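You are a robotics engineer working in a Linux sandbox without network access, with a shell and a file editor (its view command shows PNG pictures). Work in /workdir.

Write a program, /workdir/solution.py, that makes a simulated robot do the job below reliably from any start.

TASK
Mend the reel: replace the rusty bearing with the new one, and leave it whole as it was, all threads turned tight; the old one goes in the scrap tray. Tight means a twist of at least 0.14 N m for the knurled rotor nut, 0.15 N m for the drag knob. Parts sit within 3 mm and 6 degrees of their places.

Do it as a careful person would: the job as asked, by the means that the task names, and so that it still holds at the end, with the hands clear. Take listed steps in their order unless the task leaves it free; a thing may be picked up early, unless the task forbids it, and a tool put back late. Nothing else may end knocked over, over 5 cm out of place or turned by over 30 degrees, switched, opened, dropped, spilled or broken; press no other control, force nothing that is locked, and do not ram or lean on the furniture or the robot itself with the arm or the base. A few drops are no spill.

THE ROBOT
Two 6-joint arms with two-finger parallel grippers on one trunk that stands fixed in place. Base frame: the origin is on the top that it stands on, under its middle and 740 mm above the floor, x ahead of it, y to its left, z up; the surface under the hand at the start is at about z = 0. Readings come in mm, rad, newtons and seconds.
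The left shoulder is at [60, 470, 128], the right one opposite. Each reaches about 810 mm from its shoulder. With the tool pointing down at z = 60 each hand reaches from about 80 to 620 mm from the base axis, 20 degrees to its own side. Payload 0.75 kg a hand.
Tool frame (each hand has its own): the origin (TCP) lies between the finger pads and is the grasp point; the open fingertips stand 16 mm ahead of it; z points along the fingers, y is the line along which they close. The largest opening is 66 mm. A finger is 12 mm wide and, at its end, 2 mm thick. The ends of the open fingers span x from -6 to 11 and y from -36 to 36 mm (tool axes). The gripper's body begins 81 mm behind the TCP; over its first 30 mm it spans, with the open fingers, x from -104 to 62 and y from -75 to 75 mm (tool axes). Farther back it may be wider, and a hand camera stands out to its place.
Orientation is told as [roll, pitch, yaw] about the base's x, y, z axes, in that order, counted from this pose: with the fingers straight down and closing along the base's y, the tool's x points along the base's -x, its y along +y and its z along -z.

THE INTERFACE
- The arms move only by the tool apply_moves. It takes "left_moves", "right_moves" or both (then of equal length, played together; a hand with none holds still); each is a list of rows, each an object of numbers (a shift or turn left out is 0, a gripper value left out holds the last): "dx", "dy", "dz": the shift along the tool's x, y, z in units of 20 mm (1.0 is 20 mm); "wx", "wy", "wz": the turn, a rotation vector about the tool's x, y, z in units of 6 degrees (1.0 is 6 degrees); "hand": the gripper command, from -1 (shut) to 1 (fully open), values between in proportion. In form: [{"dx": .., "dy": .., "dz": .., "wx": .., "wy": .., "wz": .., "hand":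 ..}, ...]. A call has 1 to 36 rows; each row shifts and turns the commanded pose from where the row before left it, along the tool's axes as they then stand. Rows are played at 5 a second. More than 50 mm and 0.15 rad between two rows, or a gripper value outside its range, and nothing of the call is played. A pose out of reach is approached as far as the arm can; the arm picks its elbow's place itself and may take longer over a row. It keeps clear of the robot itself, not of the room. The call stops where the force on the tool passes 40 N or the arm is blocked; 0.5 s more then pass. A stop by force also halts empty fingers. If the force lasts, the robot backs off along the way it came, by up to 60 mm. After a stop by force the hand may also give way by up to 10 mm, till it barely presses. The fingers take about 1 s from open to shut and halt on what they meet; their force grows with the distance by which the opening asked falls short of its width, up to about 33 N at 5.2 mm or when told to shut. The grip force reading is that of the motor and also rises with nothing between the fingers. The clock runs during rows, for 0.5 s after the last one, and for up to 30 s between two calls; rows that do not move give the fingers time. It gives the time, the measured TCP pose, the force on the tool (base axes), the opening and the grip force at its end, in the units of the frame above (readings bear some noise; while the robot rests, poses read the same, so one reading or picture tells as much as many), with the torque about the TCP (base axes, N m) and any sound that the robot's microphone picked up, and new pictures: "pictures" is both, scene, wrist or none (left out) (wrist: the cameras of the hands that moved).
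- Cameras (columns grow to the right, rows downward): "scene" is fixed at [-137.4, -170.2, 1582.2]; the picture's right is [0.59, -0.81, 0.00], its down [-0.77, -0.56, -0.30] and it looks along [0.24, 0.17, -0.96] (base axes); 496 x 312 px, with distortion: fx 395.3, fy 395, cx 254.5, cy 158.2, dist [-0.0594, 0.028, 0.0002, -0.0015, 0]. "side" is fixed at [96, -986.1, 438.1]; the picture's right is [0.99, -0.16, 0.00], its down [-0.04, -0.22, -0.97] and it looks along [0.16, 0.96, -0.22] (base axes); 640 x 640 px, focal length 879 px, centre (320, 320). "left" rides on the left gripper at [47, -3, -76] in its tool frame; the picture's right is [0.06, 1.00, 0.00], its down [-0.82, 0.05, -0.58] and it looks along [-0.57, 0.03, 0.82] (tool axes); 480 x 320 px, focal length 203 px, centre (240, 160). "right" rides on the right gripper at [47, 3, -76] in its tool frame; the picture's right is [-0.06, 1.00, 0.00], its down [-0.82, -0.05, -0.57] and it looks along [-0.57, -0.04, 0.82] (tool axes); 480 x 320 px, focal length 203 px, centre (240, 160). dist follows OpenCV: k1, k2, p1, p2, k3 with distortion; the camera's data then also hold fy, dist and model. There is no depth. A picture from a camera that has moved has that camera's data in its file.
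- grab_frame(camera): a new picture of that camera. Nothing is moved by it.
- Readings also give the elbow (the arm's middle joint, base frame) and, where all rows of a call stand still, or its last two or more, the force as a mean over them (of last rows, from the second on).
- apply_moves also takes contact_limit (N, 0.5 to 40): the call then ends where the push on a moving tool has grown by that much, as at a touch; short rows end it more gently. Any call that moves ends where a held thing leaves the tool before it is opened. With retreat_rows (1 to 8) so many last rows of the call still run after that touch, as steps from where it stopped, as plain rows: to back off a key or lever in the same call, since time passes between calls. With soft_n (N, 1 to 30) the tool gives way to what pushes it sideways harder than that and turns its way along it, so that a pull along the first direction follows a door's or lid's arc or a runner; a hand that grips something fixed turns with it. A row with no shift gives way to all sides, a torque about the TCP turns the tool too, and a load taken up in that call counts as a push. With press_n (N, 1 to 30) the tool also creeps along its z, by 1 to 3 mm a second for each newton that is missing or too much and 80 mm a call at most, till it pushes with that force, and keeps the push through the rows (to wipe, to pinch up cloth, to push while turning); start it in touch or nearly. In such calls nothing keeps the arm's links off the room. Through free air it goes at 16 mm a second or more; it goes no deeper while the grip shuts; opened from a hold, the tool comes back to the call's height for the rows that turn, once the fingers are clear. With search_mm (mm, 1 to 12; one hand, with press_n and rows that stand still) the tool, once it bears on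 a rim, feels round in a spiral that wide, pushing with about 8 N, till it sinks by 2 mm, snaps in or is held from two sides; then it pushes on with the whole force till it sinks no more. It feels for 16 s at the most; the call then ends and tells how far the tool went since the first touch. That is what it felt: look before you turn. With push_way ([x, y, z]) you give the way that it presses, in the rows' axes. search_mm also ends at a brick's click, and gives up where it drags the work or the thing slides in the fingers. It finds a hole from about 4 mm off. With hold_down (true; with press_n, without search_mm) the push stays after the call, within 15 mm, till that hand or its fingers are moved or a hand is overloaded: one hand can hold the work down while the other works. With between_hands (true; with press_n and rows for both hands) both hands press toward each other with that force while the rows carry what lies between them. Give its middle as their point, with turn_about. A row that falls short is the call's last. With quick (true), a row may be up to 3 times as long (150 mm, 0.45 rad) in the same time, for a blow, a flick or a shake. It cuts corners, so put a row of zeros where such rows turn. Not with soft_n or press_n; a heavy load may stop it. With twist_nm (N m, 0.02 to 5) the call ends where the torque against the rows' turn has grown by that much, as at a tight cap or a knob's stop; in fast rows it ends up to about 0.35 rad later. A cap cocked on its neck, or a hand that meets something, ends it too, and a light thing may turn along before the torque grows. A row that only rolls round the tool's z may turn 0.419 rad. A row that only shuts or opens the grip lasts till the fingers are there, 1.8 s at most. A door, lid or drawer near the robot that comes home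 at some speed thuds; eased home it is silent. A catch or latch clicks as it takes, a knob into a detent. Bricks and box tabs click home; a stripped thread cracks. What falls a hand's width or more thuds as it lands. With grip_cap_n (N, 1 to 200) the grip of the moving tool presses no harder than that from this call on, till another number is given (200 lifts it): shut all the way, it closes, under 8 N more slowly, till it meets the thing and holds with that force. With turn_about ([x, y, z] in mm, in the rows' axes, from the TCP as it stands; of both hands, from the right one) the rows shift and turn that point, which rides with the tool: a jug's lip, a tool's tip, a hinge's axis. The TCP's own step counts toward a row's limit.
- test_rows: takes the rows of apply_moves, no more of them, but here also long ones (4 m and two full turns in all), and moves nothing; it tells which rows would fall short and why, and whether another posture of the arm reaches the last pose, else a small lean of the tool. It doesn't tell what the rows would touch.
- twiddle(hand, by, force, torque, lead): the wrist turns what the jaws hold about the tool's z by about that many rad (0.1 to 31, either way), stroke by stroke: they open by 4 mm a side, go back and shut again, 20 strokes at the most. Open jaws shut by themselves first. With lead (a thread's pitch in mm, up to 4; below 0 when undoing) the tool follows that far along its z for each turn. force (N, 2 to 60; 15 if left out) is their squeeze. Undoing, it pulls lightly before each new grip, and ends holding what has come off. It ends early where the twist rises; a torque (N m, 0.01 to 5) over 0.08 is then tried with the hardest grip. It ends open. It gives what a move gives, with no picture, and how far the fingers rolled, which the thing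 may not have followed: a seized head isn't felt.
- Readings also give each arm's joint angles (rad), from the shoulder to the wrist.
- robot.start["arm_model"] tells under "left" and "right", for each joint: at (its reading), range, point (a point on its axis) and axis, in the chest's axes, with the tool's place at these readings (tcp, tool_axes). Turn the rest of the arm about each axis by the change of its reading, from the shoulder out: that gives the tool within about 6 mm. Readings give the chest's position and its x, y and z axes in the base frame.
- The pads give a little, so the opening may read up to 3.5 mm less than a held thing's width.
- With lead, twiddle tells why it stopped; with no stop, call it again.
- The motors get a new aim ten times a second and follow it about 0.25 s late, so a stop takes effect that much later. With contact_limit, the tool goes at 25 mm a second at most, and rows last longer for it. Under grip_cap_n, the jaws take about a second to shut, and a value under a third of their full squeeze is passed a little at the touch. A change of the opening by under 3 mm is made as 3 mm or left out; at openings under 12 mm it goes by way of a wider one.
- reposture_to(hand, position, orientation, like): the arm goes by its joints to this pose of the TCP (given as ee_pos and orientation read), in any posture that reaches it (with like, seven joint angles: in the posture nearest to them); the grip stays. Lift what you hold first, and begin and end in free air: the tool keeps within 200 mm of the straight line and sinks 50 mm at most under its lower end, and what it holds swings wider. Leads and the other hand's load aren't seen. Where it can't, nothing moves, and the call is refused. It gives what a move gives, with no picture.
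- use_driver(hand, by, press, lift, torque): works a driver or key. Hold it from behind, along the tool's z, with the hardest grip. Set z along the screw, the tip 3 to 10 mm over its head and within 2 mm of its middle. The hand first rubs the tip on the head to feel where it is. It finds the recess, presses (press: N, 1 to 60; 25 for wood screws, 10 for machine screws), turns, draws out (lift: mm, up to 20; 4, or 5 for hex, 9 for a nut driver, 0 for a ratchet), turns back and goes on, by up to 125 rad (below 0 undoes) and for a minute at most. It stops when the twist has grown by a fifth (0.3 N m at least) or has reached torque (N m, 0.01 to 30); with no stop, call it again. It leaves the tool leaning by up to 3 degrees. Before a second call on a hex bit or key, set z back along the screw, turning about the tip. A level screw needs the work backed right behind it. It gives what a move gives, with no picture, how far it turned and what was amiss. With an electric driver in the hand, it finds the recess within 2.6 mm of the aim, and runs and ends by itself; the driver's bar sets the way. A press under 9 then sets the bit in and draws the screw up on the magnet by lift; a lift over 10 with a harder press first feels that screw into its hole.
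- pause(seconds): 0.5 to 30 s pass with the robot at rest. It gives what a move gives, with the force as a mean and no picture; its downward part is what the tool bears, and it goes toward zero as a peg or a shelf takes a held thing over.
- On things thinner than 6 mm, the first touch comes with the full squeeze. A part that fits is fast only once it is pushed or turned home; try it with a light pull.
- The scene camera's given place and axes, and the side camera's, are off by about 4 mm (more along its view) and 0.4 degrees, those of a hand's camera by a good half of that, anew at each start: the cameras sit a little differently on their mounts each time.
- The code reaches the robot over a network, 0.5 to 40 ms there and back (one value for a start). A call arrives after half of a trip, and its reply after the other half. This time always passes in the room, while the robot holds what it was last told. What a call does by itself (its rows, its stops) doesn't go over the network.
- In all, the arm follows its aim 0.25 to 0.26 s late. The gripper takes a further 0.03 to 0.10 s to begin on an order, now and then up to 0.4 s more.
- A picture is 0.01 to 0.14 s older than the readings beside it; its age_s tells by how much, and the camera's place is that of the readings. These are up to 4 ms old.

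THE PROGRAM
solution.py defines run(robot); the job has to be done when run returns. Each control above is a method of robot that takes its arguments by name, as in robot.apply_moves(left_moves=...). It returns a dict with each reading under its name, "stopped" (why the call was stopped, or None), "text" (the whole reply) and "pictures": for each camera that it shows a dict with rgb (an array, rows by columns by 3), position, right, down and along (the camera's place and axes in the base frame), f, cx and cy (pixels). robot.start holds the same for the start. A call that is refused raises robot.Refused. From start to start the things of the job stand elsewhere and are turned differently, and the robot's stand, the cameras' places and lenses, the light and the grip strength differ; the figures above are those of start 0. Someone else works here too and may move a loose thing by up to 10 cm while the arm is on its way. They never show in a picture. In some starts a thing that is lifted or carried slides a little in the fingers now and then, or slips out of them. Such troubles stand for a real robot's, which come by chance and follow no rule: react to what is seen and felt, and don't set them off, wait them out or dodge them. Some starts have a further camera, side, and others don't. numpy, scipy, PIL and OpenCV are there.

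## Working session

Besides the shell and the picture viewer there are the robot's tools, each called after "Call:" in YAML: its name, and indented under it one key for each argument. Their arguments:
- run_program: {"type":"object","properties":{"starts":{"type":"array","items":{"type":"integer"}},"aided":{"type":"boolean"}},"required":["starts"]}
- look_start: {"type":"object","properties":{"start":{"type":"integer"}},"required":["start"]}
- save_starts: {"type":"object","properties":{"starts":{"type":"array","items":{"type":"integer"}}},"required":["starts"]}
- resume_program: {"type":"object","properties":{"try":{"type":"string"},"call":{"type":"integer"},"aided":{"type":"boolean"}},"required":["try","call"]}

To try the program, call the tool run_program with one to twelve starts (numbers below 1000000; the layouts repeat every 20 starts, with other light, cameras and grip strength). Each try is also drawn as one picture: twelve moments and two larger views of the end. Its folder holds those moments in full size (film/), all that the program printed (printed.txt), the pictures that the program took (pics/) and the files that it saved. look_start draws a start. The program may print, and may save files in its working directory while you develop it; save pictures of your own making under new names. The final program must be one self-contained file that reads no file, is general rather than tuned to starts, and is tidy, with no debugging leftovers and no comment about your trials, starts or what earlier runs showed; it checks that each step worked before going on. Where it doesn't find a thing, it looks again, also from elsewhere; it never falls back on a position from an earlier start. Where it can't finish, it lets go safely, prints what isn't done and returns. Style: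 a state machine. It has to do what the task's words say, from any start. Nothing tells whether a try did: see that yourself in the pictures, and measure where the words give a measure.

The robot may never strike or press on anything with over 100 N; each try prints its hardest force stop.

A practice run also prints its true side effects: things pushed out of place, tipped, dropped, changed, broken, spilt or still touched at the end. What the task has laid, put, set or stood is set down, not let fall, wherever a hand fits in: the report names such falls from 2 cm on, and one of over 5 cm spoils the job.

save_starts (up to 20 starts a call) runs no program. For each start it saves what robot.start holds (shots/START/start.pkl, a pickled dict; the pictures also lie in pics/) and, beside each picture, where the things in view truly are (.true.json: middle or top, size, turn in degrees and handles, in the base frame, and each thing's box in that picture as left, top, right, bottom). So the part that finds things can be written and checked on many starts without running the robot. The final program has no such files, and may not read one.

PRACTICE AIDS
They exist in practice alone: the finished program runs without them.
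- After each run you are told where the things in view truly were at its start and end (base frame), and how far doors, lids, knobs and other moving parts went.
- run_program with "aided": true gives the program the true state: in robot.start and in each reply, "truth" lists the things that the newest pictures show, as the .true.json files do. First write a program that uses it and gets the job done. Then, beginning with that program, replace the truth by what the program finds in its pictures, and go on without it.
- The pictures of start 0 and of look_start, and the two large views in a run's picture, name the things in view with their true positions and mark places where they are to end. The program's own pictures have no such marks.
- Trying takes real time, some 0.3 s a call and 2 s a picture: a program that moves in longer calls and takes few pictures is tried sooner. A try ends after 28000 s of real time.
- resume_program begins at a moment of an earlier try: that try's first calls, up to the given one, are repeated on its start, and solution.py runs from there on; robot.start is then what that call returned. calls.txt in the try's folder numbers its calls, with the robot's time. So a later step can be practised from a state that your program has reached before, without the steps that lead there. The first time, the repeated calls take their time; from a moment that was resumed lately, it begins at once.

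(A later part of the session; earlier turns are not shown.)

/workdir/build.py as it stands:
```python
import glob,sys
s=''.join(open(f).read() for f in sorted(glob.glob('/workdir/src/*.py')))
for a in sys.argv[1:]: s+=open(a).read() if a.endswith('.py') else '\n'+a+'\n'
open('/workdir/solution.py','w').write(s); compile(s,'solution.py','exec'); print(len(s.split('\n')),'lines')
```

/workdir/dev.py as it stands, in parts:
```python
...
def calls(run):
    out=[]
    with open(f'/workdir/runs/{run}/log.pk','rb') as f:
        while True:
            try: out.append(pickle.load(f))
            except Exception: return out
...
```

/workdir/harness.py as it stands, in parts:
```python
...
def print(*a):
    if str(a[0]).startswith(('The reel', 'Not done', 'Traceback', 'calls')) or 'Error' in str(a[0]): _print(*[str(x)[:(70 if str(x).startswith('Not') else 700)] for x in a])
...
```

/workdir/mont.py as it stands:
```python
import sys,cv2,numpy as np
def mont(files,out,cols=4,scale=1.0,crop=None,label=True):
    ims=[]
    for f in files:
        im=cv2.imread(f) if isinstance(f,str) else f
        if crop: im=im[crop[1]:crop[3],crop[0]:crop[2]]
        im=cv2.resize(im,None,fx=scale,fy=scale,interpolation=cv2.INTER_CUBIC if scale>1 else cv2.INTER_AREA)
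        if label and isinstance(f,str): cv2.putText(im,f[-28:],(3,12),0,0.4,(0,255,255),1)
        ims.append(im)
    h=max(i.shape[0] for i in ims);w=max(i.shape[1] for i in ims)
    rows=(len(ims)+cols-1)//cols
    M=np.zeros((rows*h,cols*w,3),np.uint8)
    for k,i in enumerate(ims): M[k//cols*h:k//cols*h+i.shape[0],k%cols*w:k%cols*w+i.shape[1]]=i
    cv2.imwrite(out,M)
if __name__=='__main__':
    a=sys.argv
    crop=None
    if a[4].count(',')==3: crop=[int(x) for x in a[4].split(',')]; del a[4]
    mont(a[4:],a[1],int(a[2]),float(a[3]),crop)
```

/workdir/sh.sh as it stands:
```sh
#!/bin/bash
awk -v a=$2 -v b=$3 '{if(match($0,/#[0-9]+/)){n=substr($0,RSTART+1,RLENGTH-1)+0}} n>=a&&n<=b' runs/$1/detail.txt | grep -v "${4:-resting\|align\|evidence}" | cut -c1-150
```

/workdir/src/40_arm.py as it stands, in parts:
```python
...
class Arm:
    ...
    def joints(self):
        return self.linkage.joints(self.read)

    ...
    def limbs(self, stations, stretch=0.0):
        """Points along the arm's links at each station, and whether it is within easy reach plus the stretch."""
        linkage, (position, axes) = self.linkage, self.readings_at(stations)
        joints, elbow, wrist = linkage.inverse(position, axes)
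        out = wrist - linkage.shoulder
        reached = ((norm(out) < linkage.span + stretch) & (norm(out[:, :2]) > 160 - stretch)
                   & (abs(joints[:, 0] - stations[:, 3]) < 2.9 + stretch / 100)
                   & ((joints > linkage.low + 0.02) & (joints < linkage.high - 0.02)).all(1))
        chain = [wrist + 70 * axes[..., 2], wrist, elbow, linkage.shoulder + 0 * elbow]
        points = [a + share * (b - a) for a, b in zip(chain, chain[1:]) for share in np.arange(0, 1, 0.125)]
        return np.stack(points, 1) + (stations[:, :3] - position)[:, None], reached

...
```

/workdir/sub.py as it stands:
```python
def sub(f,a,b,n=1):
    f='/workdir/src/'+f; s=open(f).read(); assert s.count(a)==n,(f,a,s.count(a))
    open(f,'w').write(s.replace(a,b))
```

```bash
cd /workdir; cat src/30_kin.py; python - <<'E'
from dev import *
for n,name,k,r in calls('043_start109'):
    if 676<=n<=686: print(n,np.array(r['left_joint angles']),r['left_ee_pos'],r['left_orientation'], r['text'][:300] if n==683 else '')
    if n==0: print([j['range'] for j in r['arm_model']['left']['joints']] if 'joints' in r['arm_model']['left'] else r['arm_model']['left'])
for n,name,k,r in calls('043_start108'):
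    if 762<=n<=772: print(n,r['left_ft_force'],r['left_ft_torque'],r['left_ee_pos'],r['left_orientation'],r['left_width'],r['left_finger_force'], r['text'][:600] if n==770 else '', k if n in(765,766,769,770) else '')
E
./sh.sh 043_start108 775 806 align
```

```text
# ---------------------------------------------------------------- an arm's kinematics and their errors

class Linkage:
    """An arm's six joints: waist, shoulder, elbow, forearm roll, wrist pitch and wrist roll."""

    AXES = np.eye(3)[[2, 1, 1, 2, 1, 2]]

    def __init__(self, model, chest):
        used = [i for i, (low, high) in enumerate(model["range"]) if high > low]
        axes, points, angles = (np.array(model[key], float)[used] for key in ("axis", "point", "at"))
        straight, places = Pose(np.array(chest, float)), []
        for axis, point, angle in zip(axes, points, angles):
            places.append(straight.apply(point))
            back = rot(-angle * axis / norm(axis))
            straight = straight @ Pose(point - back @ point, back)
        self.shoulder = places[1]
        self.upper = (places[2] - places[1]) * [1, 0, 1]
        self.fore = norm(places[4] - places[2])
        self.hand = norm(straight.apply(np.array(model["tcp"], float)) - places[4])
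        self.span = norm(self.upper) + self.fore - 14
        self.low, self.high = np.array(model["range"], float)[used].T

    def forward(self, joints):
        """The tool's pose, and its twist for a turn of each joint."""
        pose, axes, points = Pose(self.shoulder), [], []
        links = (0 * UP, self.upper, 0 * UP, self.fore * UP, 0 * UP, self.hand * UP)
        for axis, angle, link in zip(self.AXES, joints, links):
            axes.append(pose.R @ axis)
            points.append(pose.p)
            turn = rot(axis * angle)
            pose = pose @ Pose(turn @ link, turn)
        return pose, np.c_[np.cross(axes, pose.p - points), axes].T

    def inverse(self, position, axes):
        """Joint angles (elbow up), elbow and wrist for tool poses; out of reach the arm is stretched."""
        wrist = position - self.hand * axes[..., 2]
        x, y, z = np.moveaxis(wrist - self.shoulder, -1, 0)
        out, upper = np.hypot(x, y), norm(self.upper)
        far = np.clip(np.hypot(out, z), 10, upper + self.fore - 1e-6)
        waist = np.arctan2(y, x)
        rise = np.arctan2(out, z) - np.arccos((upper ** 2 + far ** 2 - self.fore ** 2) / (2 * upper * far))
        slope = rise + np.pi - np.arccos((upper ** 2 + self.fore ** 2 - far ** 2) / (2 * upper * self.fore))
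        shoulder = rise - np.arctan2(self.upper[0], self.upper[2])
        forearm = Rotation.from_euler("ZY", np.stack([waist, slope], -1)).as_matrix()
        m = np.swapaxes(forearm, -1, -2) @ axes
        joints = np.stack([waist, shoulder, slope - shoulder, np.arctan2(m[..., 1, 2], m[..., 0, 2]),
                           np.arccos(np.clip(m[..., 2, 2], -1, 1)), np.arctan2(m[..., 2, 1], -m[..., 2, 0])], -1)
        return joints, wrist - self.fore * forearm[..., 2], wrist

    def joints(self, pose):
        return self.inverse(pose.p, pose.R)[0]
{'at': [1.03969, 0.28868, 0.00017, 0.70232, 0.00035, 2.16054, 1.03777], 'range': [[-3.05433, 3.05433], [-1.81514, 1.22173], [0.0, 0.0], [0.03491, 3.10669], [-3.05433, 3.05433], [-1.8326, 2.19911], [-3.05433, 3.05433]], 'point': [[60.0, 470.0, -48.0], [60.0, 470.0, 0.0], [60.0, 470.0, 0.0], [132.2, 347.1, 270.7], [216.9, 202.8, 380.2], [259.3, 130.7, 435.0], [258.7, 131.6, 330.3]], 'axis': [[0.0, 0.0, -1.0], [0.8623, 0.5064, 0.0], [0.0, 0.0, 0.0], [0.8623, 0.5064, 0.0], [-0.4237, 0.7214, -0.5478], [0.8624, 0.5063, -0.0003], [0.0053, -0.0085, 1.0]], 'slides': [False, False, False, False, False, False, False], 'tcp': [258.3, 132.4, 235.3], 'tool_axes': [[-1.0, 0.0014, 0.0045], [0.0015, 1.0, 0.0084], [-0.0045, 0.0085, -1.0]]}
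676 [ 0.79 -0.29  0.    2.55 -0.03  0.21  0.04] [290.7, 236.9, 87.0] [-0.002, -0.673, -0.784] 
677 [ 0.79 -0.29  0.    2.55 -0.03  0.21  0.04] [290.5, 236.9, 86.7] [-0.002, -0.672, -0.782] 
678 [ 0.79 -0.18  0.    2.59  0.03  0.06 -0.03] [292.0, 236.8, 55.2] [-0.004, -0.674, -0.784] 
679 [ 0.79 -0.17  0.    2.59  0.01  0.04 -0.01] [292.5, 236.0, 51.7] [-0.004, -0.674, -0.784] 
680 [ 0.79 -0.16  0.    2.6  -0.01  0.03  0.02] [292.0, 235.8, 49.2] [-0.004, -0.674, -0.782] 
681 [ 0.79 -0.15  0.    2.61 -0.01  0.    0.01] [293.3, 235.4, 47.8] [-0.005, -0.688, -0.778] 
682 [ 0.79 -0.14  0.    2.61  0.   -0.02  0.  ] [294.9, 234.7, 46.1] [-0.004, -0.696, -0.78] 
683 [ 0.79 -0.14  0.    2.61  0.01 -0.02 -0.  ] [295.2, 234.5, 46.3] [-0.007, -0.698, -0.775] t: 956.0
left_ee_pos: [295.2, 234.5, 46.3]
left_orientation: [-0.007, -0.698, -0.775]
left_ft_force: [0.1, -0.5, 1.4]
left_ft_torque: [0.09, 0.12, -0.04]
left_width: 55.7
left_finger_force: 32.6
left_joint angles: [0.785, -0.14, 0.0, 2.608, 0.012, -0.023, -0.003]
left_elbow: [71.9, 458.0, 433.1]
lef
684 [ 0.79 -0.14  0.    2.61  0.02 -0.02 -0.  ] [294.3, 235.0, 45.3] [-0.016, -0.691, -0.763] 
685 [ 0.8  -0.3   0.    2.53 -0.1   0.24  0.13] [291.8, 236.8, 90.9] [-0.005, -0.672, -0.757] 
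686 [ 1.48 -0.26  0.    2.53 -0.98  0.52  1.49] [170.2, 172.7, 85.0] [0.005, -0.689, -0.78] 
762 [-2.1, 2.7, -0.4] [0.07, -0.19, -0.02] [299.2, 99.2, 203.0] [0.017, 0.011, 1.618] 39.2 12.3  
763 [0.2, 0.2, 1.1] [-0.16, 0.0, -0.01] [299.1, 100.0, 202.9] [-0.019, 0.004, -0.92] 39.2 11.9  
764 [2.4, -3.5, 1.8] [0.03, 0.1, -0.01] [299.4, 99.5, 202.9] [-0.019, 0.002, -0.914] 54.8 0.1  
765 [1.6, -1.9, -0.2] [0.11, 0.08, 0.01] [298.9, 99.6, 203.2] [-0.012, 0.017, -0.021] 54.8 0.1  {'left_moves': [{'wz': np.float64(-2.8876061424722224)}, {'wz': np.float64(-2.8876061424722224)}, {'wz': np.float64(-2.8876061424722224)}]}
766 [1.4, -0.8, -3.4] [-0.01, -0.05, 0.07] [299.1, 99.9, 203.2] [-0.011, 0.014, -0.016] 38.5 24.8  {'left_moves': [{'dx': 0.009928634153405369, 'dy': -0.020320263402537363, 'dz': -0.01500693917887901, 'wx': 0.031673058890241336, 'wy': -0.0034844506591429334, 'wz': 0.07765598313942103}, {'hand': -1.0}], 'grip_cap_n': 28}
767 [0.5, 0.7, -2.6] [-0.06, -0.07, 0.07] [299.1, 99.9, 203.2] [-0.01, 0.014, -0.024] 38.5 24.7  
768 [1.7, -1.2, 0.4] [0.12, 0.09, 0.06] [299.1, 99.9, 203.1] [-0.01, 0.014, -0.042] 38.5 24.9  
769 [0.7, 0.3, -0.4] [-0.02, 0.04, 0.07] [299.1, 99.9, 203.1] [-0.011, 0.014, -0.056] 38.5 24.7  {'left_moves': [{'wz': 0.16666666666666666}]}
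770 [0.7, -1.2, -0.8] [-0.11, 0.14, -0.02] [299.1, 100.0, 201.7] [-0.009, 0.016, -0.061] 38.9 26.0 t: 1029.7
left_ee_pos: [299.1, 100.0, 201.7]
left_orientation: [-0.009, 0.016, -0.061]
left_ft_force: [0.7, -1.2, -0.8]
left_ft_torque: [-0.11, 0.14, -0.02]
left_width: 38.9
left_finger_force: 26.0
left_joint angles: [0.988, 0.284, 0.0, 1.279, 0.019, 1.581, 0.929]
left_elbow: [138.1, 352.0, 399.2]
right_ee_pos: [313.3, -473.1, 329.4]
right_orientation: [-0.026, 0.005, -0.045]
right_ft_force: [1.1, 0.2, 0.0]
right_ft_torque: [0.0, -0.01, 0.0]
right_width: 44.0
right_finger_force: 0.1
right_joint angles: [0.007, -0.291, 0.0, 1.536, -0.026, 1.906, 0.044]
right_elbow: [31.0, -470.1, 432.0]
left jo {'left_moves': [{'wz': 0.16666666666666666}]}
771 [1.6, 0.0, -1.4] [-0.05, 0.03, 0.01] [298.7, 99.7, 201.9] [-0.009, 0.016, -0.061] 54.8 0.0  
772 [-3.1, 4.7, -2.9] [-0.07, -0.11, 0.04] [298.7, 98.8, 232.1] [-0.019, 0.011, -0.063] 54.8 0.0  
  #775 sight drag knob sup 0.70 n 48 [ 0.   0.2 -2.2] [-0.1  0.1  0. ] at [299.3 102.5 181.8] tilt 0
  #784 creep False | st [  0.4   0.7 201.1] [0.  0.1] F [ 1.  -1.7  2.3] Tz 0.01 w 54.8 0.1
#789 t=1046 screw_on drag knob
  #793 STOP stopped in row 5 (left hand): the torque grew by the amount asked; the commanded pose is n 
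  #793 turn True 0.0 | st [ -1.1  -1.1 202.6] [58.3 -0.2] F [ 1.3 -2.8  0.4] Tz -0.26 w 38.5 16.6
#794 t=1052 tighten drag knob
  #799 turn False 0.0 | st [  0.2   0.1 202.4] [ 1.1 -0.1] F [-0.1  1.8  0.2] Tz 0.19 w 38.5 26.0
  #800 turn False 0.0 | st [  0.2   0.1 202.4] [ 0.5 -0.3] F [-2.9  3.5 -0.2] Tz 0.36 w 38.5 25.7
  #801 turn False 0.0 | st [  0.3   0.1 202.4] [-0.4 -0.1] F [-0.4  0.7  0.4] Tz 0.31 w 38.5 26.4
#801 t=1058 let_go drag knob
  #804 sight drag knob sup 0.77 n 53 [-0.1  0.1 -1.2] [ 0.2 -0.3  0. ] at [299.2 102.4 182.8] tilt 0
#804 t=1062 withdraw drag knob
```

```bash
cd /workdir; grep -l "passed its limit" runs/0[2-4]*/detail.txt | tail -20; for r in $(grep -l "passed its limit" runs/03[1-9]*/detail.txt runs/04*/detail.txt); do echo == $r; grep -B6 -m1 "STOP.*passed its limit" $r | cut -c1-170; done
```

```text
runs/021_start5/detail.txt
runs/024_start46/detail.txt
runs/025_start54/detail.txt
runs/027_start42/detail.txt
runs/027_start43/detail.txt
runs/027_start45/detail.txt
runs/034_start83/detail.txt
runs/043_start108/detail.txt
== runs/034_start83/detail.txt
  #576 check_hold rotor nut sup 0.56 n 46 [ 1.7 -1.5  2.1] [-28.3 -15.4  -0.1] held [  2.9 -17.3  13.1] 2.4
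#576 t=776 deliver rotor nut
#576 t=776 put_down rotor nut
  spot [ 85.2 266.7   0. ]
  #578 check_hold rotor nut sup 0.59 n 47 [ 0.2  0.1 -1. ] [-3.3 -0.   0. ] held [  3.  -17.1  14.2] -0.9
  #578 check_hold rotor nut sup 0.73 n 61 [ 0.4 -1.1  0.6] [-28.6  -3.3  -0. ] held [  1.7 -17.   12.5] -26.5
  #585 STOP stopped in row 1 (left hand): the force on the tool passed its limit at 42 N (the readings 
== runs/043_start108/detail.txt
  #763 STOP stopped in row 17 (left hand): the torque grew by the amount asked; the commanded pose is  
  #763 turn True 0.036 | st [ -0.5   0.5 201.7] [-52.2  -0.2] F [0.2 0.2 1.1] Tz -0.01 w 39.2 11.9
#764 t=1024 tighten drag knob
  #767 turn False 0.035 | st [ -0.5   0.4 202. ] [-0.8 -0.1] F [ 0.5  0.7 -2.6] Tz 0.07 w 38.5 24.7
  #768 turn False 0.032 | st [ -0.5   0.4 201.9] [-1.8 -0.1] F [ 1.7 -1.2  0.4] Tz 0.06 w 38.5 24.9
  #769 turn False 0.03 | st [ -0.5   0.4 201.9] [-2.6 -0.1] F [ 0.7  0.3 -0.4] Tz 0.07 w 38.5 24.7
  #770 STOP stopped in row 1 (left hand): the force on the tool passed its limit at 40 N (the readings 
```

```bash
cd /workdir; for r in 021_start5 024_start46 025_start54 027_start42 027_start43 027_start45; do echo == $r; grep -B4 -m1 "STOP.*passed its limit" runs/$r/detail.txt | cut -c1-150; done; python - <<'E'
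from dev import *
for n,name,k,r in calls('043_start108'):
    if n==770: print(r['text'][-900:]); print(r['stopped'])
    if 725<=n<=804 and r.get('pictures') and r.get('truth'): print(n,[(t['name'],t['centre'],t['yaw'],t['tilt']) for t in r['truth'] if 'knob' in t['name']])
E
grep "turn True" runs/043_*/detail.txt | cut -c1-140
```

```text
== 021_start5
#292 t=467 search rotor
#292 t=467 inspect rotor
  #295 resting rotor sup 0.24 n 34 [  6.3 -12.5   0.7] [0. 0. 0.] at [ 358.1 -146.9    0.7] tilt 0
#295 t=474 search rotor
  #297 STOP stopped in row 9 (left hand): the force on the tool passed its limit at 49 N (the readings 
== 024_start46
#883 t=1176 deliver drag knob
#883 t=1176 slide_on drag knob
  #885 align reel sup 0.87 n 132 [ 0.   0.2 -0.1] [ 0.1 -0.   0. ]
  #885 check_hold drag knob sup 0.84 n 47 [-0.1  0.1  0.2] [-0.   0.1 -0. ] held [-0.1  0.1 17.6] 0.9
  #891 STOP stopped in row 1 (left hand): the force on the tool passed its limit at 40 N (the readings 
== 025_start54
  #826 align reel sup 0.88 n 196 [-0.3  0.1  0.3] [0.1 0.  0. ]
  #826 sight drag knob sup 0.74 n 51 [-0.1 -0.1 -0.9] [-0.1  0.2 -0. ] at [250.5 146.1 189.1] tilt 0
  #839 creep False | st [ -0.6   0.6 206.1] [-0.  -0.2] F [ 0.7 -0.8  2.1] Tz 0.03 w 55.4 0.1
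#840 t=1220 unscrew drag knob
  #843 STOP stopped in row 8 (left hand): the force on the tool passed its limit at 55 N (the readings 
== 027_start42
  spot [132.8 139.7   0. ]
  #807 check_hold drag knob sup 0.54 n 29 [-0.9 -1.4 -0.8] [-5.2  2.9 -0. ] held [ 1.6 -0.4 21.7] -15.2
  #807 check_hold drag knob sup 0.87 n 46 [ 0.4 -0.  -1. ] [ 21.2 -12.2   0.1] held [ 3.3  0.1 22.2] 15.3
  #816 creep True foot [-120.8   -3.5   -1.4] | st [-119.7   -0.9   20.9] [-120.1   15.7] F [ 2.6  4.1 14.7] Tz -0.1 w 38.1 32.5
  #819 STOP stopped in row 4 (left hand): the force on the tool passed its limit at 41 N (the readings 
== 027_start43
  #321 TROUBLE the left arm has no clear way | st [-154.1   10.2   54.9] [85.8  2.9] F [-0.4 -0.4  6.6] Tz -0.01 w 28.8 8.5
#321 t=502 recover rotor
#323 t=508 pick_up rotor
#323 t=508 right_up rotor
  #324 STOP stopped in row 2 (left hand): the force on the tool passed its limit at 62 N (the readings 
== 027_start45
  #437 TROUBLE the fingers did not close on the rotor nut | st [-143.    37.6   41.7] [-279.    -8.3] F [0.3 0.7 1.5] Tz 0.0 w 0.0 24.7
#437 t=744 recover rotor nut
#439 t=746 pick_up rotor nut
  grasp left [ 86.6 139.6  41.6] [-44.   0.] gap 16.4
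  #440 STOP stopped in row 4 (left hand): the force on the tool passed its limit at 58 N (the readings 
orientation: [-0.009, 0.016, -0.061]
left_ft_force: [0.7, -1.2, -0.8]
left_ft_torque: [-0.11, 0.14, -0.02]
left_width: 38.9
left_finger_force: 26.0
left_joint angles: [0.988, 0.284, 0.0, 1.279, 0.019, 1.581, 0.929]
left_elbow: [138.1, 352.0, 399.2]
right_ee_pos: [313.3, -473.1, 329.4]
right_orientation: [-0.026, 0.005, -0.045]
right_ft_force: [1.1, 0.2, 0.0]
right_ft_torque: [0.0, -0.01, 0.0]
right_width: 44.0
right_finger_force: 0.1
right_joint angles: [0.007, -0.291, 0.0, 1.536, -0.026, 1.906, 0.044]
right_elbow: [31.0, -470.1, 432.0]
left joints allow a turn about the tool's z of: [3.84, -2.094]
chest position: [0.1, 0.0, 128.0]
chest axes: [[1.0, 0.0, 0.0], [0.0, 1.0, 0.0], [0.0, 0.0, 1.0]]
stops so far: 1, the hardest at 40 N
stopped in row 1 (left hand): the force on the tool passed its limit at 40 N (the readings are from after the stop); the commanded pose is now the measured one
stopped in row 1 (left hand): the force on the tool passed its limit at 40 N (the readings are from after the stop); the commanded pose is now the measured one
775 [('drag knob', [300.0, 100.0, 198.0], 81.0, 0)]
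804 [('drag knob', [300.0, 100.0, 198.0], 43.0, 0)]
runs/043_start102/detail.txt:  #584 turn True 0.05 | st [  0.1   0.5 158.5] [-49.9   0. ] F [-0.1  0.1 -0.1] Tz -0.22 w 26.8 13.9
runs/043_start102/detail.txt:  #755 turn True 0.042 | st [  0.5  -0.7 201.8] [-52.5   0.6] F [ 3.1 -4.2  0.1] Tz -0.06 w 39.3 13.4
runs/043_start108/detail.txt:  #588 turn True 0.035 | st [ -0.1   0.6 156.8] [-54.7   0. ] F [-1.2  2.3  0. ] Tz -0.24 w 26.6 16.4
runs/043_start108/detail.txt:  #763 turn True 0.036 | st [ -0.5   0.5 201.7] [-52.2  -0.2] F [0.2 0.2 1.1] Tz -0.01 w 39.2 11.9
runs/043_start108/detail.txt:  #793 turn True 0.0 | st [ -1.1  -1.1 202.6] [58.3 -0.2] F [ 1.3 -2.8  0.4] Tz -0.26 w 38.5 16.6
runs/043_start109/detail.txt:  #587 turn True 0.009 | st [  0.1   0.5 159.5] [-63.3   0.1] F [-1.   1.7 -0.5] Tz -0.24 w 26.6 12.9
runs/043_start109/detail.txt:  #855 turn True 0.026 | st [  0.4   0.2 203.5] [-57.1  -0. ] F [ 1.1 -1.3  4.1] Tz -0.1 w 39.0 13.5
runs/043_start110/detail.txt:  #599 turn True 0.041 | st [ -0.3   0.7 158.5] [-52.9  -0.2] F [-2.2  2.5  0.1] Tz -0.16 w 26.7 13.0
runs/043_start110/detail.txt:  #775 turn True 0.023 | st [  0.    0.1 203.8] [-57.2   0.1] F [-0.4  2.6  1.2] Tz -0.19 w 39.7 14.3
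runs/043_start111/detail.txt:  #664 turn True 0.038 | st [ -0.2   0.7 158.1] [-49.2   0. ] F [-1.   2.8  0.5] Tz -0.2 w 26.6 16.6
runs/043_start111/detail.txt:  #873 turn True 0.023 | st [ -0.5   1.2 203.9] [-56.4  -0.3] F [-1.8  3.   0.4] Tz -0.25 w 39.4 12.9
runs/043_start112/detail.txt:  #606 turn True 0.051 | st [ -0.2   0.6 157.4] [-48.3  -0.1] F [ 0.4 -1.2  1.8] Tz -0.2 w 26.6 14.4
runs/043_start112/detail.txt:  #779 turn True 0.036 | st [ -0.2   0.2 203.3] [-55.    0.1] F [ 1.1 -2.3  2. ] Tz -0.31 w 39.6 15.6
runs/043_start113/detail.txt:  #574 turn True 0.04 | st [ -0.4   0.9 159. ] [-50.6  -0.3] F [-2.2  3.8 -0.6] Tz -0.11 w 27.3 13.9
runs/043_start113/detail.txt:  #763 turn True 0.04 | st [ -0.1   0.8 204. ] [-51.2   0.3] F [-0.4  2.8 -0.3] Tz -0.27 w 39.2 13.0
runs/043_start114/detail.txt:  #721 turn True 0.046 | st [  0.    0.5 158.4] [-52.    0.7] F [-0.3  0.5  0.7] Tz -0.24 w 26.5 16.3
runs/043_start114/detail.txt:  #939 turn True 0.019 | st [  0.    0.5 202.7] [-59.6  -0. ] F [ 0.8 -3.3 -0.4] Tz -0.12 w 39.3 12.3
runs/043_start115/detail.txt:  #608 turn True 0.052 | st [ -0.3   0.7 156.5] [-48.6  -0.1] F [0.7 0.8 0.8] Tz -0.2 w 26.9 13.0
runs/043_start115/detail.txt:  #793 turn True 0.021 | st [  0.2   0.  203.3] [-61.6   0.2] F [-0.2  0.9 -0.6] Tz -0.07 w 38.8 12.7
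runs/043_start116/detail.txt:  #623 turn True -0.0 | st [  0.1   0.1 157.1] [-70.1   0.2] F [-0.5  0.7  1.9] Tz -0.27 w 26.7 13.3
runs/043_start116/detail.txt:  #807 turn True -0.0 | st [  0.1   0.1 202.4] [-77.4   0.1] F [ 1.  -1.6  2.6] Tz -0.22 w 38.8 16.1
runs/043_start117/detail.txt:  #589 turn True 0.01 | st [ -0.3   0.9 159.3] [-62.8  -0.4] F [ 0.5  2.3 -0.4] Tz -0.2 w 26.9 13.7
runs/043_start117/detail.txt:  #765 turn True 0.017 | st [ -0.1   0.7 203.4] [-62.7  -0.6] F [ 0.5  0.6 -0.1] Tz -0.21 w 38.9 12.8
runs/043_start118/detail.txt:  #577 turn True 0.004 | st [ -0.3   0.8 158.3] [-64.9  -0. ] F [ 1.3 -0.7 -0.6] Tz -0.23 w 26.7 14.0
runs/043_start118/detail.txt:  #739 turn True 0.022 | st [ -0.    0.2 202.4] [-57.    0.3] F [ 0.3 -1.  -0.3] Tz -0.08 w 38.9 12.6
```

```bash
cd /workdir; python - <<'E'
from sub import sub
sub('40_arm.py','''                   & (abs(joints[:, 0] - stations[:, 3]) < 2.9 + stretch / 100)
''','''                   & (abs(joints[:, 0] - stations[:, 3]) < 2.9 + stretch / 100) & (joints[:, 4] > 0.16 - stretch / 100)
''')
E
awk 'length>120{print FILENAME": "FNR}' src/*.py; python build.py harness.py
```

```text
2230 lines
```

Call:
run_program:
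  starts: [119,120,121,122,123,124,125,126,127,128,129,130]
  aided: true

```text
start 119: the program ran to its end; ended at 1063 s after 778 calls; force stops 0; side effects: none; picture: runs/044_start119/film.png
truly, at the start (base frame, mm): new bearing middle [313.0, 233.0, 8.0], turned -160.0 degrees; reel rotor middle [250.0, 134.0, 120.0], turned -90.0 degrees; loaded spool middle [250.0, 150.0, 149.0], turned -90.0 degrees; drag pack middle [250.0, 150.0, 178.0], turned -90.0 degrees; drag knob middle [250.0, 150.0, 198.0], turned -90.0 degrees; scrap tray inside top [289.0, -118.0, 4.0], turned -163.0 degrees; leaflet middle [487.0, 546.0, 133.0], turned -108.0 degrees
truly, at the end (base frame, mm): new bearing middle [250.0, 150.0, 103.0], turned 103.0 degrees; reel rotor middle [251.0, 134.0, 120.0], turned -88.0 degrees; loaded spool middle [250.0, 150.0, 149.0], turned -76.0 degrees; drag pack middle [249.0, 150.0, 178.0], turned -115.0 degrees; drag knob middle [250.0, 150.0, 198.0], turned 53.0 degrees; rusty bearing middle [287.0, -118.0, 12.0], turned -71.0 degrees; scrap tray inside top [289.0, -118.0, 4.0], turned -163.0 degrees; leaflet middle [487.0, 546.0, 133.0], turned -108.0 degrees
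The reel is mended; the rusty bearing is in the tray.
calls 778 t 1062.6

start 120: the program ran to its end; ended at 1113 s after 830 calls; force stops 0; side effects: none; picture: runs/044_start120/film.png
truly, at the start (base frame, mm): new bearing middle [173.0, -117.0, 8.0], turned -44.0 degrees; reel rotor middle [300.0, 84.0, 120.0], turned -90.0 degrees; loaded spool middle [300.0, 100.0, 149.0], turned -90.0 degrees; drag pack middle [300.0, 100.0, 178.0], turned -90.0 degrees; drag knob middle [300.0, 100.0, 198.0], turned -90.0 degrees; scrap tray inside top [369.0, -74.0, 4.0], turned 19.0 degrees; leaflet middle [543.0, 396.0, 133.0], turned -79.0 degrees
truly, at the end (base frame, mm): new bearing middle [300.0, 100.0, 103.0], turned -68.0 degrees; reel rotor middle [300.0, 84.0, 120.0], turned -89.0 degrees; loaded spool middle [299.0, 100.0, 149.0], turned -88.0 degrees; drag pack middle [301.0, 100.0, 178.0], turned -150.0 degrees; drag knob middle [300.0, 100.0, 198.0], turned 53.0 degrees; rusty bearing middle [371.0, -73.0, 12.0], turned -57.0 degrees; scrap tray inside top [369.0, -74.0, 4.0], turned 19.0 degrees; leaflet middle [543.0, 396.0, 133.0], turned -79.0 degrees
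The reel is mended; the rusty bearing is in the tray.
calls 830 t 1112.7

start 121: the program ran to its end; ended at 1059 s after 781 calls; force stops 0; side effects: none; picture: runs/044_start121/film.png
truly, at the start (base frame, mm): new bearing middle [157.0, -1.0, 8.0], turned 50.0 degrees; reel rotor middle [200.0, 84.0, 120.0], turned -90.0 degrees; loaded spool middle [200.0, 100.0, 149.0], turned -90.0 degrees; drag pack middle [200.0, 100.0, 178.0], turned -90.0 degrees; drag knob middle [200.0, 100.0, 198.0], turned -90.0 degrees; scrap tray inside top [270.0, -110.0, 4.0], turned -69.0 degrees; leaflet middle [369.0, 416.0, 133.0], turned -74.0 degrees; scrap tray middle [270.0, -110.0, 15.0], turned -69.0 degrees
truly, at the end (base frame, mm): new bearing middle [200.0, 100.0, 103.0], turned 20.0 degrees; reel rotor middle [200.0, 84.0, 120.0], turned -88.0 degrees; loaded spool middle [200.0, 99.0, 149.0], turned -90.0 degrees; drag pack middle [200.0, 99.0, 178.0], turned -90.0 degrees; drag knob middle [200.0, 100.0, 198.0], turned 66.0 degrees; rusty bearing middle [273.0, -108.0, 12.0], turned -145.0 degrees; scrap tray inside top [270.0, -110.0, 4.0], turned -69.0 degrees; leaflet middle [369.0, 416.0, 133.0], turned -74.0 degrees
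The reel is mended; the rusty bearing is in the tray.
calls 781 t 1058.8

start 122: the program ran to its end; ended at 1148 s after 871 calls; force stops 0; side effects: none; picture: runs/044_start122/film.png
truly, at the start (base frame, mm): new bearing middle [269.0, -193.0, 8.0], turned -108.0 degrees; reel rotor middle [250.0, 134.0, 120.0], turned -90.0 degrees; loaded spool middle [250.0, 150.0, 149.0], turned -90.0 degrees; drag pack middle [250.0, 150.0, 178.0], turned -90.0 degrees; drag knob middle [250.0, 150.0, 198.0], turned -90.0 degrees; scrap tray inside top [139.0, 27.0, 4.0], turned -152.0 degrees; leaflet middle [468.0, 448.0, 133.0], turned -77.0 degrees; scrap tray middle [139.0, 27.0, 15.0], turned -152.0 degrees
truly, at the end (base frame, mm): new bearing middle [250.0, 150.0, 103.0], turned -128.0 degrees; reel rotor middle [250.0, 134.0, 120.0], turned -90.0 degrees; loaded spool middle [251.0, 150.0, 149.0], turned -91.0 degrees; drag pack middle [250.0, 150.0, 178.0], turned -88.0 degrees; drag knob middle [250.0, 150.0, 198.0], turned -177.0 degrees; rusty bearing middle [138.0, 27.0, 12.0], turned -105.0 degrees; scrap tray inside top [139.0, 27.0, 4.0], turned -152.0 degrees; leaflet middle [468.0, 448.0, 133.0], turned -77.0 degrees
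The reel is mended; the rusty bearing is in the tray.
calls 871 t 1148.3

start 123: the program ran to its end; ended at 1146 s after 874 calls; force stops 0; side effects: none; picture: runs/044_start123/film.png
truly, at the start (base frame, mm): new bearing middle [92.0, -132.0, 8.0], turned -61.0 degrees; reel rotor middle [200.0, 84.0, 120.0], turned -90.0 degrees; loaded spool middle [200.0, 100.0, 149.0], turned -90.0 degrees; drag pack middle [200.0, 100.0, 178.0], turned -90.0 degrees; drag knob middle [200.0, 100.0, 198.0], turned -90.0 degrees; scrap tray inside top [222.0, -184.0, 4.0], turned -90.0 degrees; leaflet middle [464.0, 304.0, 133.0], turned -85.0 degrees; scrap tray middle [222.0, -184.0, 15.0], turned -90.0 degrees
truly, at the end (base frame, mm): new bearing middle [200.0, 100.0, 103.0], turned 145.0 degrees; reel rotor middle [201.0, 84.0, 120.0], turned -88.0 degrees; loaded spool middle [200.0, 100.0, 149.0], turned -90.0 degrees; drag pack middle [201.0, 100.0, 178.0], turned -90.0 degrees; drag knob middle [200.0, 100.0, 198.0], turned 66.0 degrees; rusty bearing middle [224.0, -184.0, 12.0], turned -89.0 degrees; scrap tray inside top [222.0, -184.0, 4.0], turned -90.0 degrees; leaflet middle [464.0, 304.0, 133.0], turned -85.0 degrees; scrap tray middle [222.0, -184.0, 15.0], turned -90.0 degrees
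The reel is mended; the rusty bearing is in the tray.
calls 874 t 1145.9

start 124: the program ran to its end; ended at 1056 s after 797 calls; force stops 0; side effects: none; picture: runs/044_start124/film.png
truly, at the start (base frame, mm): new bearing middle [193.0, 7.0, 8.0], turned 31.0 degrees; reel rotor middle [150.0, 84.0, 120.0], turned -90.0 degrees; loaded spool middle [150.0, 100.0, 149.0], turned -90.0 degrees; drag pack middle [150.0, 100.0, 178.0], turned -90.0 degrees; drag knob middle [150.0, 100.0, 198.0], turned -90.0 degrees; scrap tray inside top [120.0, -144.0, 4.0], turned -112.0 degrees; leaflet middle [313.0, 376.0, 133.0], turned -93.0 degrees
truly, at the end (base frame, mm): reel rotor middle [150.0, 84.0, 120.0], turned -89.0 degrees; loaded spool middle [151.0, 100.0, 149.0], turned -91.0 degrees; drag pack middle [150.0, 100.0, 178.0], turned -88.0 degrees; drag knob middle [150.0, 100.0, 198.0], turned 61.0 degrees; rusty bearing middle [123.0, -139.0, 12.0], turned -55.0 degrees; scrap tray inside top [120.0, -144.0, 4.0], turned -112.0 degrees; leaflet middle [313.0, 376.0, 133.0], turned -93.0 degrees
The reel is mended; the rusty bearing is in the tray.
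calls 797 t 1056.3

start 125: the program ran to its end; ended at 1076 s after 819 calls; force stops 0; side effects: none; picture: runs/044_start125/film.png
truly, at the start (base frame, mm): new bearing middle [123.0, -35.0, 8.0], turned 79.0 degrees; reel rotor middle [250.0, 84.0, 120.0], turned -90.0 degrees; loaded spool middle [250.0, 100.0, 149.0], turned -90.0 degrees; drag pack middle [250.0, 100.0, 178.0], turned -90.0 degrees; drag knob middle [250.0, 100.0, 198.0], turned -90.0 degrees; scrap tray inside top [293.0, -236.0, 4.0], turned 4.0 degrees; leaflet middle [415.0, 388.0, 133.0], turned -111.0 degrees; scrap tray middle [293.0, -236.0, 15.0], turned 4.0 degrees
truly, at the end (base frame, mm): new bearing middle [250.0, 100.0, 103.0], turned 77.0 degrees; reel rotor middle [251.0, 84.0, 120.0], turned -88.0 degrees; loaded spool middle [251.0, 100.0, 149.0], turned -76.0 degrees; drag pack middle [250.0, 100.0, 178.0], turned -75.0 degrees; drag knob middle [250.0, 100.0, 198.0], turned 63.0 degrees; rusty bearing middle [293.0, -237.0, 12.0], turned -27.0 degrees; scrap tray inside top [293.0, -236.0, 4.0], turned 4.0 degrees; leaflet middle [415.0, 388.0, 133.0], turned -111.0 degrees; scrap tray middle [293.0, -236.0, 15.0], turned 4.0 degrees
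The reel is mended; the rusty bearing is in the tray.
calls 819 t 1075.8

start 126: the program ran to its end; ended at 1038 s after 777 calls; force stops 0; side effects: none; picture: runs/044_start126/film.png
truly, at the start (base frame, mm): new bearing middle [271.0, 23.0, 8.0], turned -140.0 degrees; reel rotor middle [250.0, 134.0, 120.0], turned -90.0 degrees; loaded spool middle [250.0, 150.0, 149.0], turned -90.0 degrees; drag pack middle [250.0, 150.0, 178.0], turned -90.0 degrees; drag knob middle [250.0, 150.0, 198.0], turned -90.0 degrees; scrap tray inside top [221.0, -127.0, 4.0], turned 7.0 degrees; leaflet middle [509.0, 440.0, 133.0], turned -99.0 degrees
truly, at the end (base frame, mm): reel rotor middle [250.0, 134.0, 120.0], turned -89.0 degrees; loaded spool middle [250.0, 151.0, 149.0], turned -91.0 degrees; drag pack middle [250.0, 150.0, 178.0], turned -90.0 degrees; drag knob middle [250.0, 150.0, 198.0], turned 40.0 degrees; rusty bearing middle [221.0, -127.0, 12.0], turned -86.0 degrees; scrap tray inside top [221.0, -127.0, 4.0], turned 7.0 degrees; leaflet middle [509.0, 440.0, 133.0], turned -99.0 degrees
The reel is mended; the rusty bearing is in the tray.
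calls 777 t 1037.8

start 127: the program ran to its end; ended at 1062 s after 794 calls; force stops 0; side effects: none; picture: runs/044_start127/film.png
truly, at the start (base frame, mm): new bearing middle [212.0, -61.0, 8.0], turned 147.0 degrees; reel rotor middle [200.0, 34.0, 120.0], turned -90.0 degrees; loaded spool middle [200.0, 50.0, 149.0], turned -90.0 degrees; drag pack middle [200.0, 50.0, 178.0], turned -90.0 degrees; drag knob middle [200.0, 50.0, 198.0], turned -90.0 degrees; scrap tray inside top [162.0, -180.0, 4.0], turned -29.0 degrees; scrap tray middle [162.0, -180.0, 15.0], turned -29.0 degrees; leaflet middle [508.0, 264.0, 133.0], turned -95.0 degrees
truly, at the end (base frame, mm): new bearing middle [200.0, 49.0, 103.0], turned 179.0 degrees; reel rotor middle [201.0, 34.0, 120.0], turned -89.0 degrees; loaded spool middle [201.0, 49.0, 149.0], turned -90.0 degrees; drag pack middle [201.0, 50.0, 178.0], turned -90.0 degrees; drag knob middle [200.0, 50.0, 198.0], turned 62.0 degrees; rusty bearing middle [163.0, -180.0, 12.0], turned -81.0 degrees; scrap tray inside top [162.0, -180.0, 4.0], turned -29.0 degrees; leaflet middle [508.0, 264.0, 133.0], turned -95.0 degrees
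The reel is mended; the rusty bearing is in the tray.
calls 794 t 1061.7

start 128: the program ran to its end; ended at 1100 s after 850 calls; force stops 0; side effects: none; picture: runs/044_start128/film.png
truly, at the start (base frame, mm): new bearing middle [168.0, -3.0, 8.0], turned 152.0 degrees; reel rotor middle [300.0, 84.0, 120.0], turned -90.0 degrees; loaded spool middle [300.0, 100.0, 149.0], turned -90.0 degrees; drag pack middle [300.0, 100.0, 178.0], turned -90.0 degrees; drag knob middle [300.0, 100.0, 198.0], turned -90.0 degrees; scrap tray inside top [206.0, -155.0, 4.0], turned -63.0 degrees
truly, at the end (base frame, mm): new bearing middle [300.0, 100.0, 103.0], turned 147.0 degrees; reel rotor middle [300.0, 84.0, 120.0], turned -90.0 degrees; loaded spool middle [300.0, 100.0, 149.0], turned -90.0 degrees; drag pack middle [300.0, 101.0, 178.0], turned -90.0 degrees; drag knob middle [300.0, 100.0, 198.0], turned 43.0 degrees; rusty bearing middle [207.0, -154.0, 12.0], turned -48.0 degrees; scrap tray inside top [206.0, -155.0, 4.0], turned -63.0 degrees; leaflet middle [544.0, 457.0, 133.0], turned -98.0 degrees
The reel is mended; the rusty bearing is in the tray.
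calls 850 t 1099.9

start 129: the program ran to its end; ended at 1104 s after 850 calls; force stops 0; side effects: none; picture: runs/044_start129/film.png
truly, at the start (base frame, mm): new bearing middle [182.0, -80.0, 8.0], turned -145.0 degrees; reel rotor middle [300.0, 84.0, 120.0], turned -90.0 degrees; loaded spool middle [300.0, 100.0, 149.0], turned -90.0 degrees; drag pack middle [300.0, 100.0, 178.0], turned -90.0 degrees; drag knob middle [300.0, 100.0, 198.0], turned -90.0 degrees; scrap tray inside top [342.0, -91.0, 4.0], turned 178.0 degrees; scrap tray middle [342.0, -91.0, 15.0], turned 178.0 degrees
truly, at the end (base frame, mm): new bearing middle [300.0, 100.0, 103.0], turned -140.0 degrees; reel rotor middle [301.0, 84.0, 120.0], turned -90.0 degrees; loaded spool middle [300.0, 99.0, 149.0], turned -93.0 degrees; drag pack middle [300.0, 100.0, 178.0], turned -90.0 degrees; drag knob middle [300.0, 100.0, 198.0], turned 52.0 degrees; rusty bearing middle [342.0, -91.0, 12.0], turned -92.0 degrees; scrap tray inside top [342.0, -91.0, 4.0], turned 178.0 degrees; leaflet middle [557.0, 456.0, 133.0], turned -98.0 degrees
The reel is mended; the rusty bearing is in the tray.
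calls 850 t 1103.7

start 130: the program ran to its end; ended at 1043 s after 773 calls; force stops 0; side effects: none; picture: runs/044_start130/film.png
truly, at the start (base frame, mm): new bearing middle [239.0, -15.0, 8.0], turned 28.0 degrees; reel rotor middle [300.0, 84.0, 120.0], turned -90.0 degrees; loaded spool middle [300.0, 100.0, 149.0], turned -90.0 degrees; drag pack middle [300.0, 100.0, 178.0], turned -90.0 degrees; drag knob middle [300.0, 100.0, 198.0], turned -90.0 degrees; scrap tray inside top [156.0, -145.0, 4.0], turned -125.0 degrees
truly, at the end (base frame, mm): new bearing middle [300.0, 99.0, 103.0], turned 30.0 degrees; reel rotor middle [300.0, 84.0, 120.0], turned -89.0 degrees; loaded spool middle [301.0, 100.0, 149.0], turned -88.0 degrees; drag pack middle [300.0, 99.0, 178.0], turned -89.0 degrees; drag knob middle [300.0, 100.0, 198.0], turned 53.0 degrees; rusty bearing middle [155.0, -145.0, 12.0], turned -141.0 degrees; scrap tray inside top [156.0, -145.0, 4.0], turned -125.0 degrees; leaflet middle [535.0, 411.0, 133.0], turned -82.0 degrees
The reel is mended; the rusty bearing is in the tray.
calls 773 t 1043.2
```

```bash
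cd /workdir; python sm.py 044 | cut -c1-220; ./sh.sh 044_start122 735 875 'align\|resting' | cut -c1-130 | tail -62
```

```text
== 044_start119 
   !#108 the left arm was stopped in row 35 (left hand): the held thing left the tool 111:miss(pack) 115:search 115:inspec 121:search+ 124:inspec 127:reach_(spoo) 138:lift_o 151:put_do 165:reach_(nut) 217:lift_o 
   !#609 the left arm was stopped in row 4 (left hand): the held thing left the tool 612:miss(spoo) 613:search 613:inspec 616:pick_u(spoo) 632:slide_ 668:pick_u(pack) 683:slide_ 703:pick_u(knob) 775:withdr
== 044_start120 526:miss(nut) 527:search 527:inspec 530:pick_u(nut) 545:put_do 559:pick_u(nut) 573:slide_ 665:pick_u(spoo) 827:withdr
== 044_start121 778:withdr
== 044_start122 
   !#76 the left arm was stopped in row 17 (left hand): the held thing left the tool 79:miss(knob) 84:search 84:inspec 87:reach_(pack) 98:lift_o 105:put_do 119:reach_(spoo) 133:lift_o 
   !#142 the left arm was stopped in row 1 (left hand): the held thing left the tool 145:miss(spoo) 149:reach_(spoo) 165:lift_o 178:put_do 192:reach_(nut) 242:lift_o 762:miss(knob) 763:search 763:inspec 766:pick_u(knob) 
== 044_start123 417:miss(bear) 418:search 418:inspec 421:pick_u(bear) 434:put_do 448:pick_u(bear) 462:slide_ 509:pick_u(roto) 871:withdr
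== 044_start124 794:withdr
== 044_start125 
   !#640 the left arm was stopped in row 6 (left hand): the held thing left the tool 643:miss(spoo) 644:search 644:inspec 647:pick_u(spoo) 663:slide_ 700:pick_u(pack) 721:slide_ 740:pick_u(knob) 816:withdr
== 044_start126 774:withdr
== 044_start127 
   !#325 the left arm was stopped in row 4 (left hand): the held thing left the tool 328:miss(bear) 329:search 329:inspec 332:pick_u(bear) 357:scrap 373:pick_u(bear) 392:slide_ 440:pick_u(roto) 791:withdr
== 044_start128 847:withdr
== 044_start129 
   !#324 the left arm was stopped in row 1 (left hand): the held thing left the tool 327:miss(bear) 331:reach_(bear) 345:lift_o 362:put_do 376:pick_u(bear) 401:scrap 847:withdr
== 044_start130 770:withdr
  #738 creep False | st [ 27.3 168.3  28.7] [120.7  33.1] F [0.7 0.2 2.1] Tz 0.03 w 54.7 0.1
  #741 check_hold drag knob sup 0.72 n 36 [-0.8  1.   0.4] [ 1.5  0.9 -0. ] held [-5.5  0.2 11.2] -96.9
#741 t=950 deliver drag knob
#741 t=950 put_down drag knob
  spot [259.7 377.8   0. ]
  #743 check_hold drag knob sup 0.80 n 44 [ 0.3  0.4 -2.3] [ 2.7 -1.3  0. ] held [-7.4  0.1 12.6] -99.9
  #753 creep True foot [  9.3 230.6  10.2] | st [ 10.3 232.9  24.6] [ 65.4 -39.9] F [-0.5  7.4 20.9] Tz -0.03 w 39.0 33.2
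  #759 creep False foot [  9.6 231.5   0.4] | st [ 10.6 233.8  14.9] [ 65.4 -39.9] F [ 2.2  8.8 21.7] Tz -0.19 w 38.4 8.0
#762 t=973 miss drag knob
  evidence 7.3 [257.4 373.3  14.2] far 183
#763 t=974 search drag knob
#763 t=974 inspect drag knob
  evidence 11.7 [253.  374.9  18.3] far 170
#766 t=985 pick_up drag knob
  grasp left [255.1 374.   23.1] [-23.4  15. ] gap 24.1
  #769 sight drag knob sup 0.94 n 60 [-0.4  0.8 -0.8] [ 0.2 -4.2  0.6] at [256.8 373.9   4.3] tilt 23
  #769 sight drag knob sup 0.41 n 26 [-0.4  0.   1. ] [-1.9 -0.8 -0.5] at [248.3 376.8  32.6] tilt 159
  #771 sight drag knob sup 0.80 n 52 [ 0.9 -0.3 -1.1] [ 0.  -4.5  0.6] at [257.7 373.6   3.2] tilt 27
  #771 sight drag knob sup 0.33 n 21 [ 0.6 -1.4 -0.2] [-2.4 -2.1 -0.7] at [247.1 376.   29.8] tilt 154
  #779 creep False | st [  2.8 227.4  20.6] [-15.  15.] F [0.3 0.2 3.3] Tz 0.02 w 54.9 0.0
  #782 check_hold drag knob sup 0.70 n 26 [-0.3 -0.1 -3. ] [0.8 2.8 0. ] held [ 2.5 -0.2 20.3] -9.2
#782 t=1003 deliver drag knob
#782 t=1003 put_down drag knob
  spot [132.8 155.6   0. ]
  #784 check_hold drag knob sup 0.65 n 24 [0.3 0.4 0.1] [ 1.7 -1.7 -0. ] held [ 3.  -0.3 20.3] -6.9
  #792 creep True foot [-118.2    7.2   -0.4] | st [-121.9    3.3   19.4] [-134.2   -6.8] F [-0.2  3.3 23.7] Tz 0.0 w 38.0 31.7
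  #796 sight drag knob sup 0.87 n 58 [-2.2 -2.9  1.1] [-0.   0.1 -0. ] at [131.7 152.    1.1] tilt 0
  #796 sight drag knob sup 0.45 n 29 [ 0.2 -2.1  0.5] [-0.  0. -0.] at [134.1 152.8  28.5] tilt 180
#796 t=1022 pick_up drag knob
  grasp left [131.7 152.   19.1] [-144.8    0. ] gap 20.9
  #799 sight drag knob sup 0.77 n 54 [-0.3  0.1  0.3] [-0.2  0.1  0. ] at [131.4 152.1   1.4] tilt 0
  #799 sight drag knob sup 0.41 n 26 [ 5.8  3.4 -0.4] [ 0. -0. -0.] at [137.5 155.4  28.7] tilt 180
  #801 sight drag knob sup 0.80 n 55 [ 0.2  0.1 -0.4] [-0.2 -0.1  0. ] at [131.6 152.2   1. ] tilt 0
  #801 sight drag knob sup 0.32 n 20 [1.6 2.2 0.3] [-0.1  0.  -0. ] at [133.1 154.4  29.7] tilt 180
  #809 creep False | st [-120.7    3.8   19. ] [-144.8   -0. ] F [-0.2  0.4  2.2] Tz 0.04 w 54.9 0.1
  #814 check_hold drag knob sup 0.76 n 45 [-0.3 -0.4 -1.5] [-0.   0.1 -0. ] held [-1.6  0.2 19.9] -0.6
#814 t=1040 deliver drag knob
#814 t=1040 slide_on drag knob
  #816 check_hold drag knob sup 0.71 n 42 [ 0.1 -0.1 -0.8] [-0.2  0.8  0. ] held [-1.7  0.1 20.6] 0.2
  #826 creep True foot [  0.1   0.1 187.9] | st [ -1.8   0.2 208.5] [0.7 0.5] F [ 0.2  3.2 18.4] Tz 0.01 w 38.4 32.7
#826 t=1055 screw_on drag knob
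  #828 turn False 5.418 | st [  1.5  -0.6 207.8] [-208.7   -0.1] F [-1.5  1.8 -0.5] Tz 0.05 w 38.4 32.5
  #834 turn False 4.586 | st [  0.4   0.  206.1] [-208.8   -0.4] F [ 3.9 -4.2  0.2] Tz 0.03 w 38.8 16.0
  #838 turn False 3.756 | st [  0.2   0.  205.9] [-208.5   -0.4] F [-0.6  0.2  0.1] Tz 0.04 w 39.1 12.5
  #842 turn False 2.925 | st [  0.1   0.1 205.9] [-208.7   -0.3] F [ 1.6 -1.9  0.4] Tz 0.05 w 39.0 16.6
  #846 turn False 2.094 | st [  0.    0.1 205.9] [-208.5   -0.2] F [-1.   2.2  0.3] Tz -0.01 w 39.1 12.6
  #851 turn False 1.262 | st [ -0.    0.2 202.5] [-208.4    0.4] F [-1.  -0.4 -0.2] Tz 0.07 w 39.1 12.7
  #855 turn False 0.43 | st [ -0.4   0.3 202.7] [-209.     0.3] F [-1.1  2.4 -0.9] Tz 0.01 w 39.1 12.4
  #859 STOP stopped in row 17 (left hand): the torque grew by the amount asked; the commanded pose is  
  #859 turn True 0.039 | st [  0.2  -0.1 203.1] [-50.6  -0.1] F [-0.2  0.   0. ] Tz -0.2 w 39.3 15.3
#860 t=1134 tighten drag knob
  #864 turn False 0.039 | st [  0.3   0.2 201.6] [ 2.4 -0. ] F [ 2.4 -6.2 -1.6] Tz 0.24 w 39.0 25.8
  #865 turn False 0.037 | st [  0.3   0.2 201.6] [ 1.8 -0.1] F [ 1.7 -4.2 -0.8] Tz 0.38 w 39.0 26.3
#865 t=1139 let_go drag knob
  #868 sight drag knob sup 0.65 n 45 [ 0.3 -0.1 -2.1] [-0.  -0.2 -0. ] at [252.4 147.6 181.9] tilt 0
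#868 t=1143 withdraw drag knob
```

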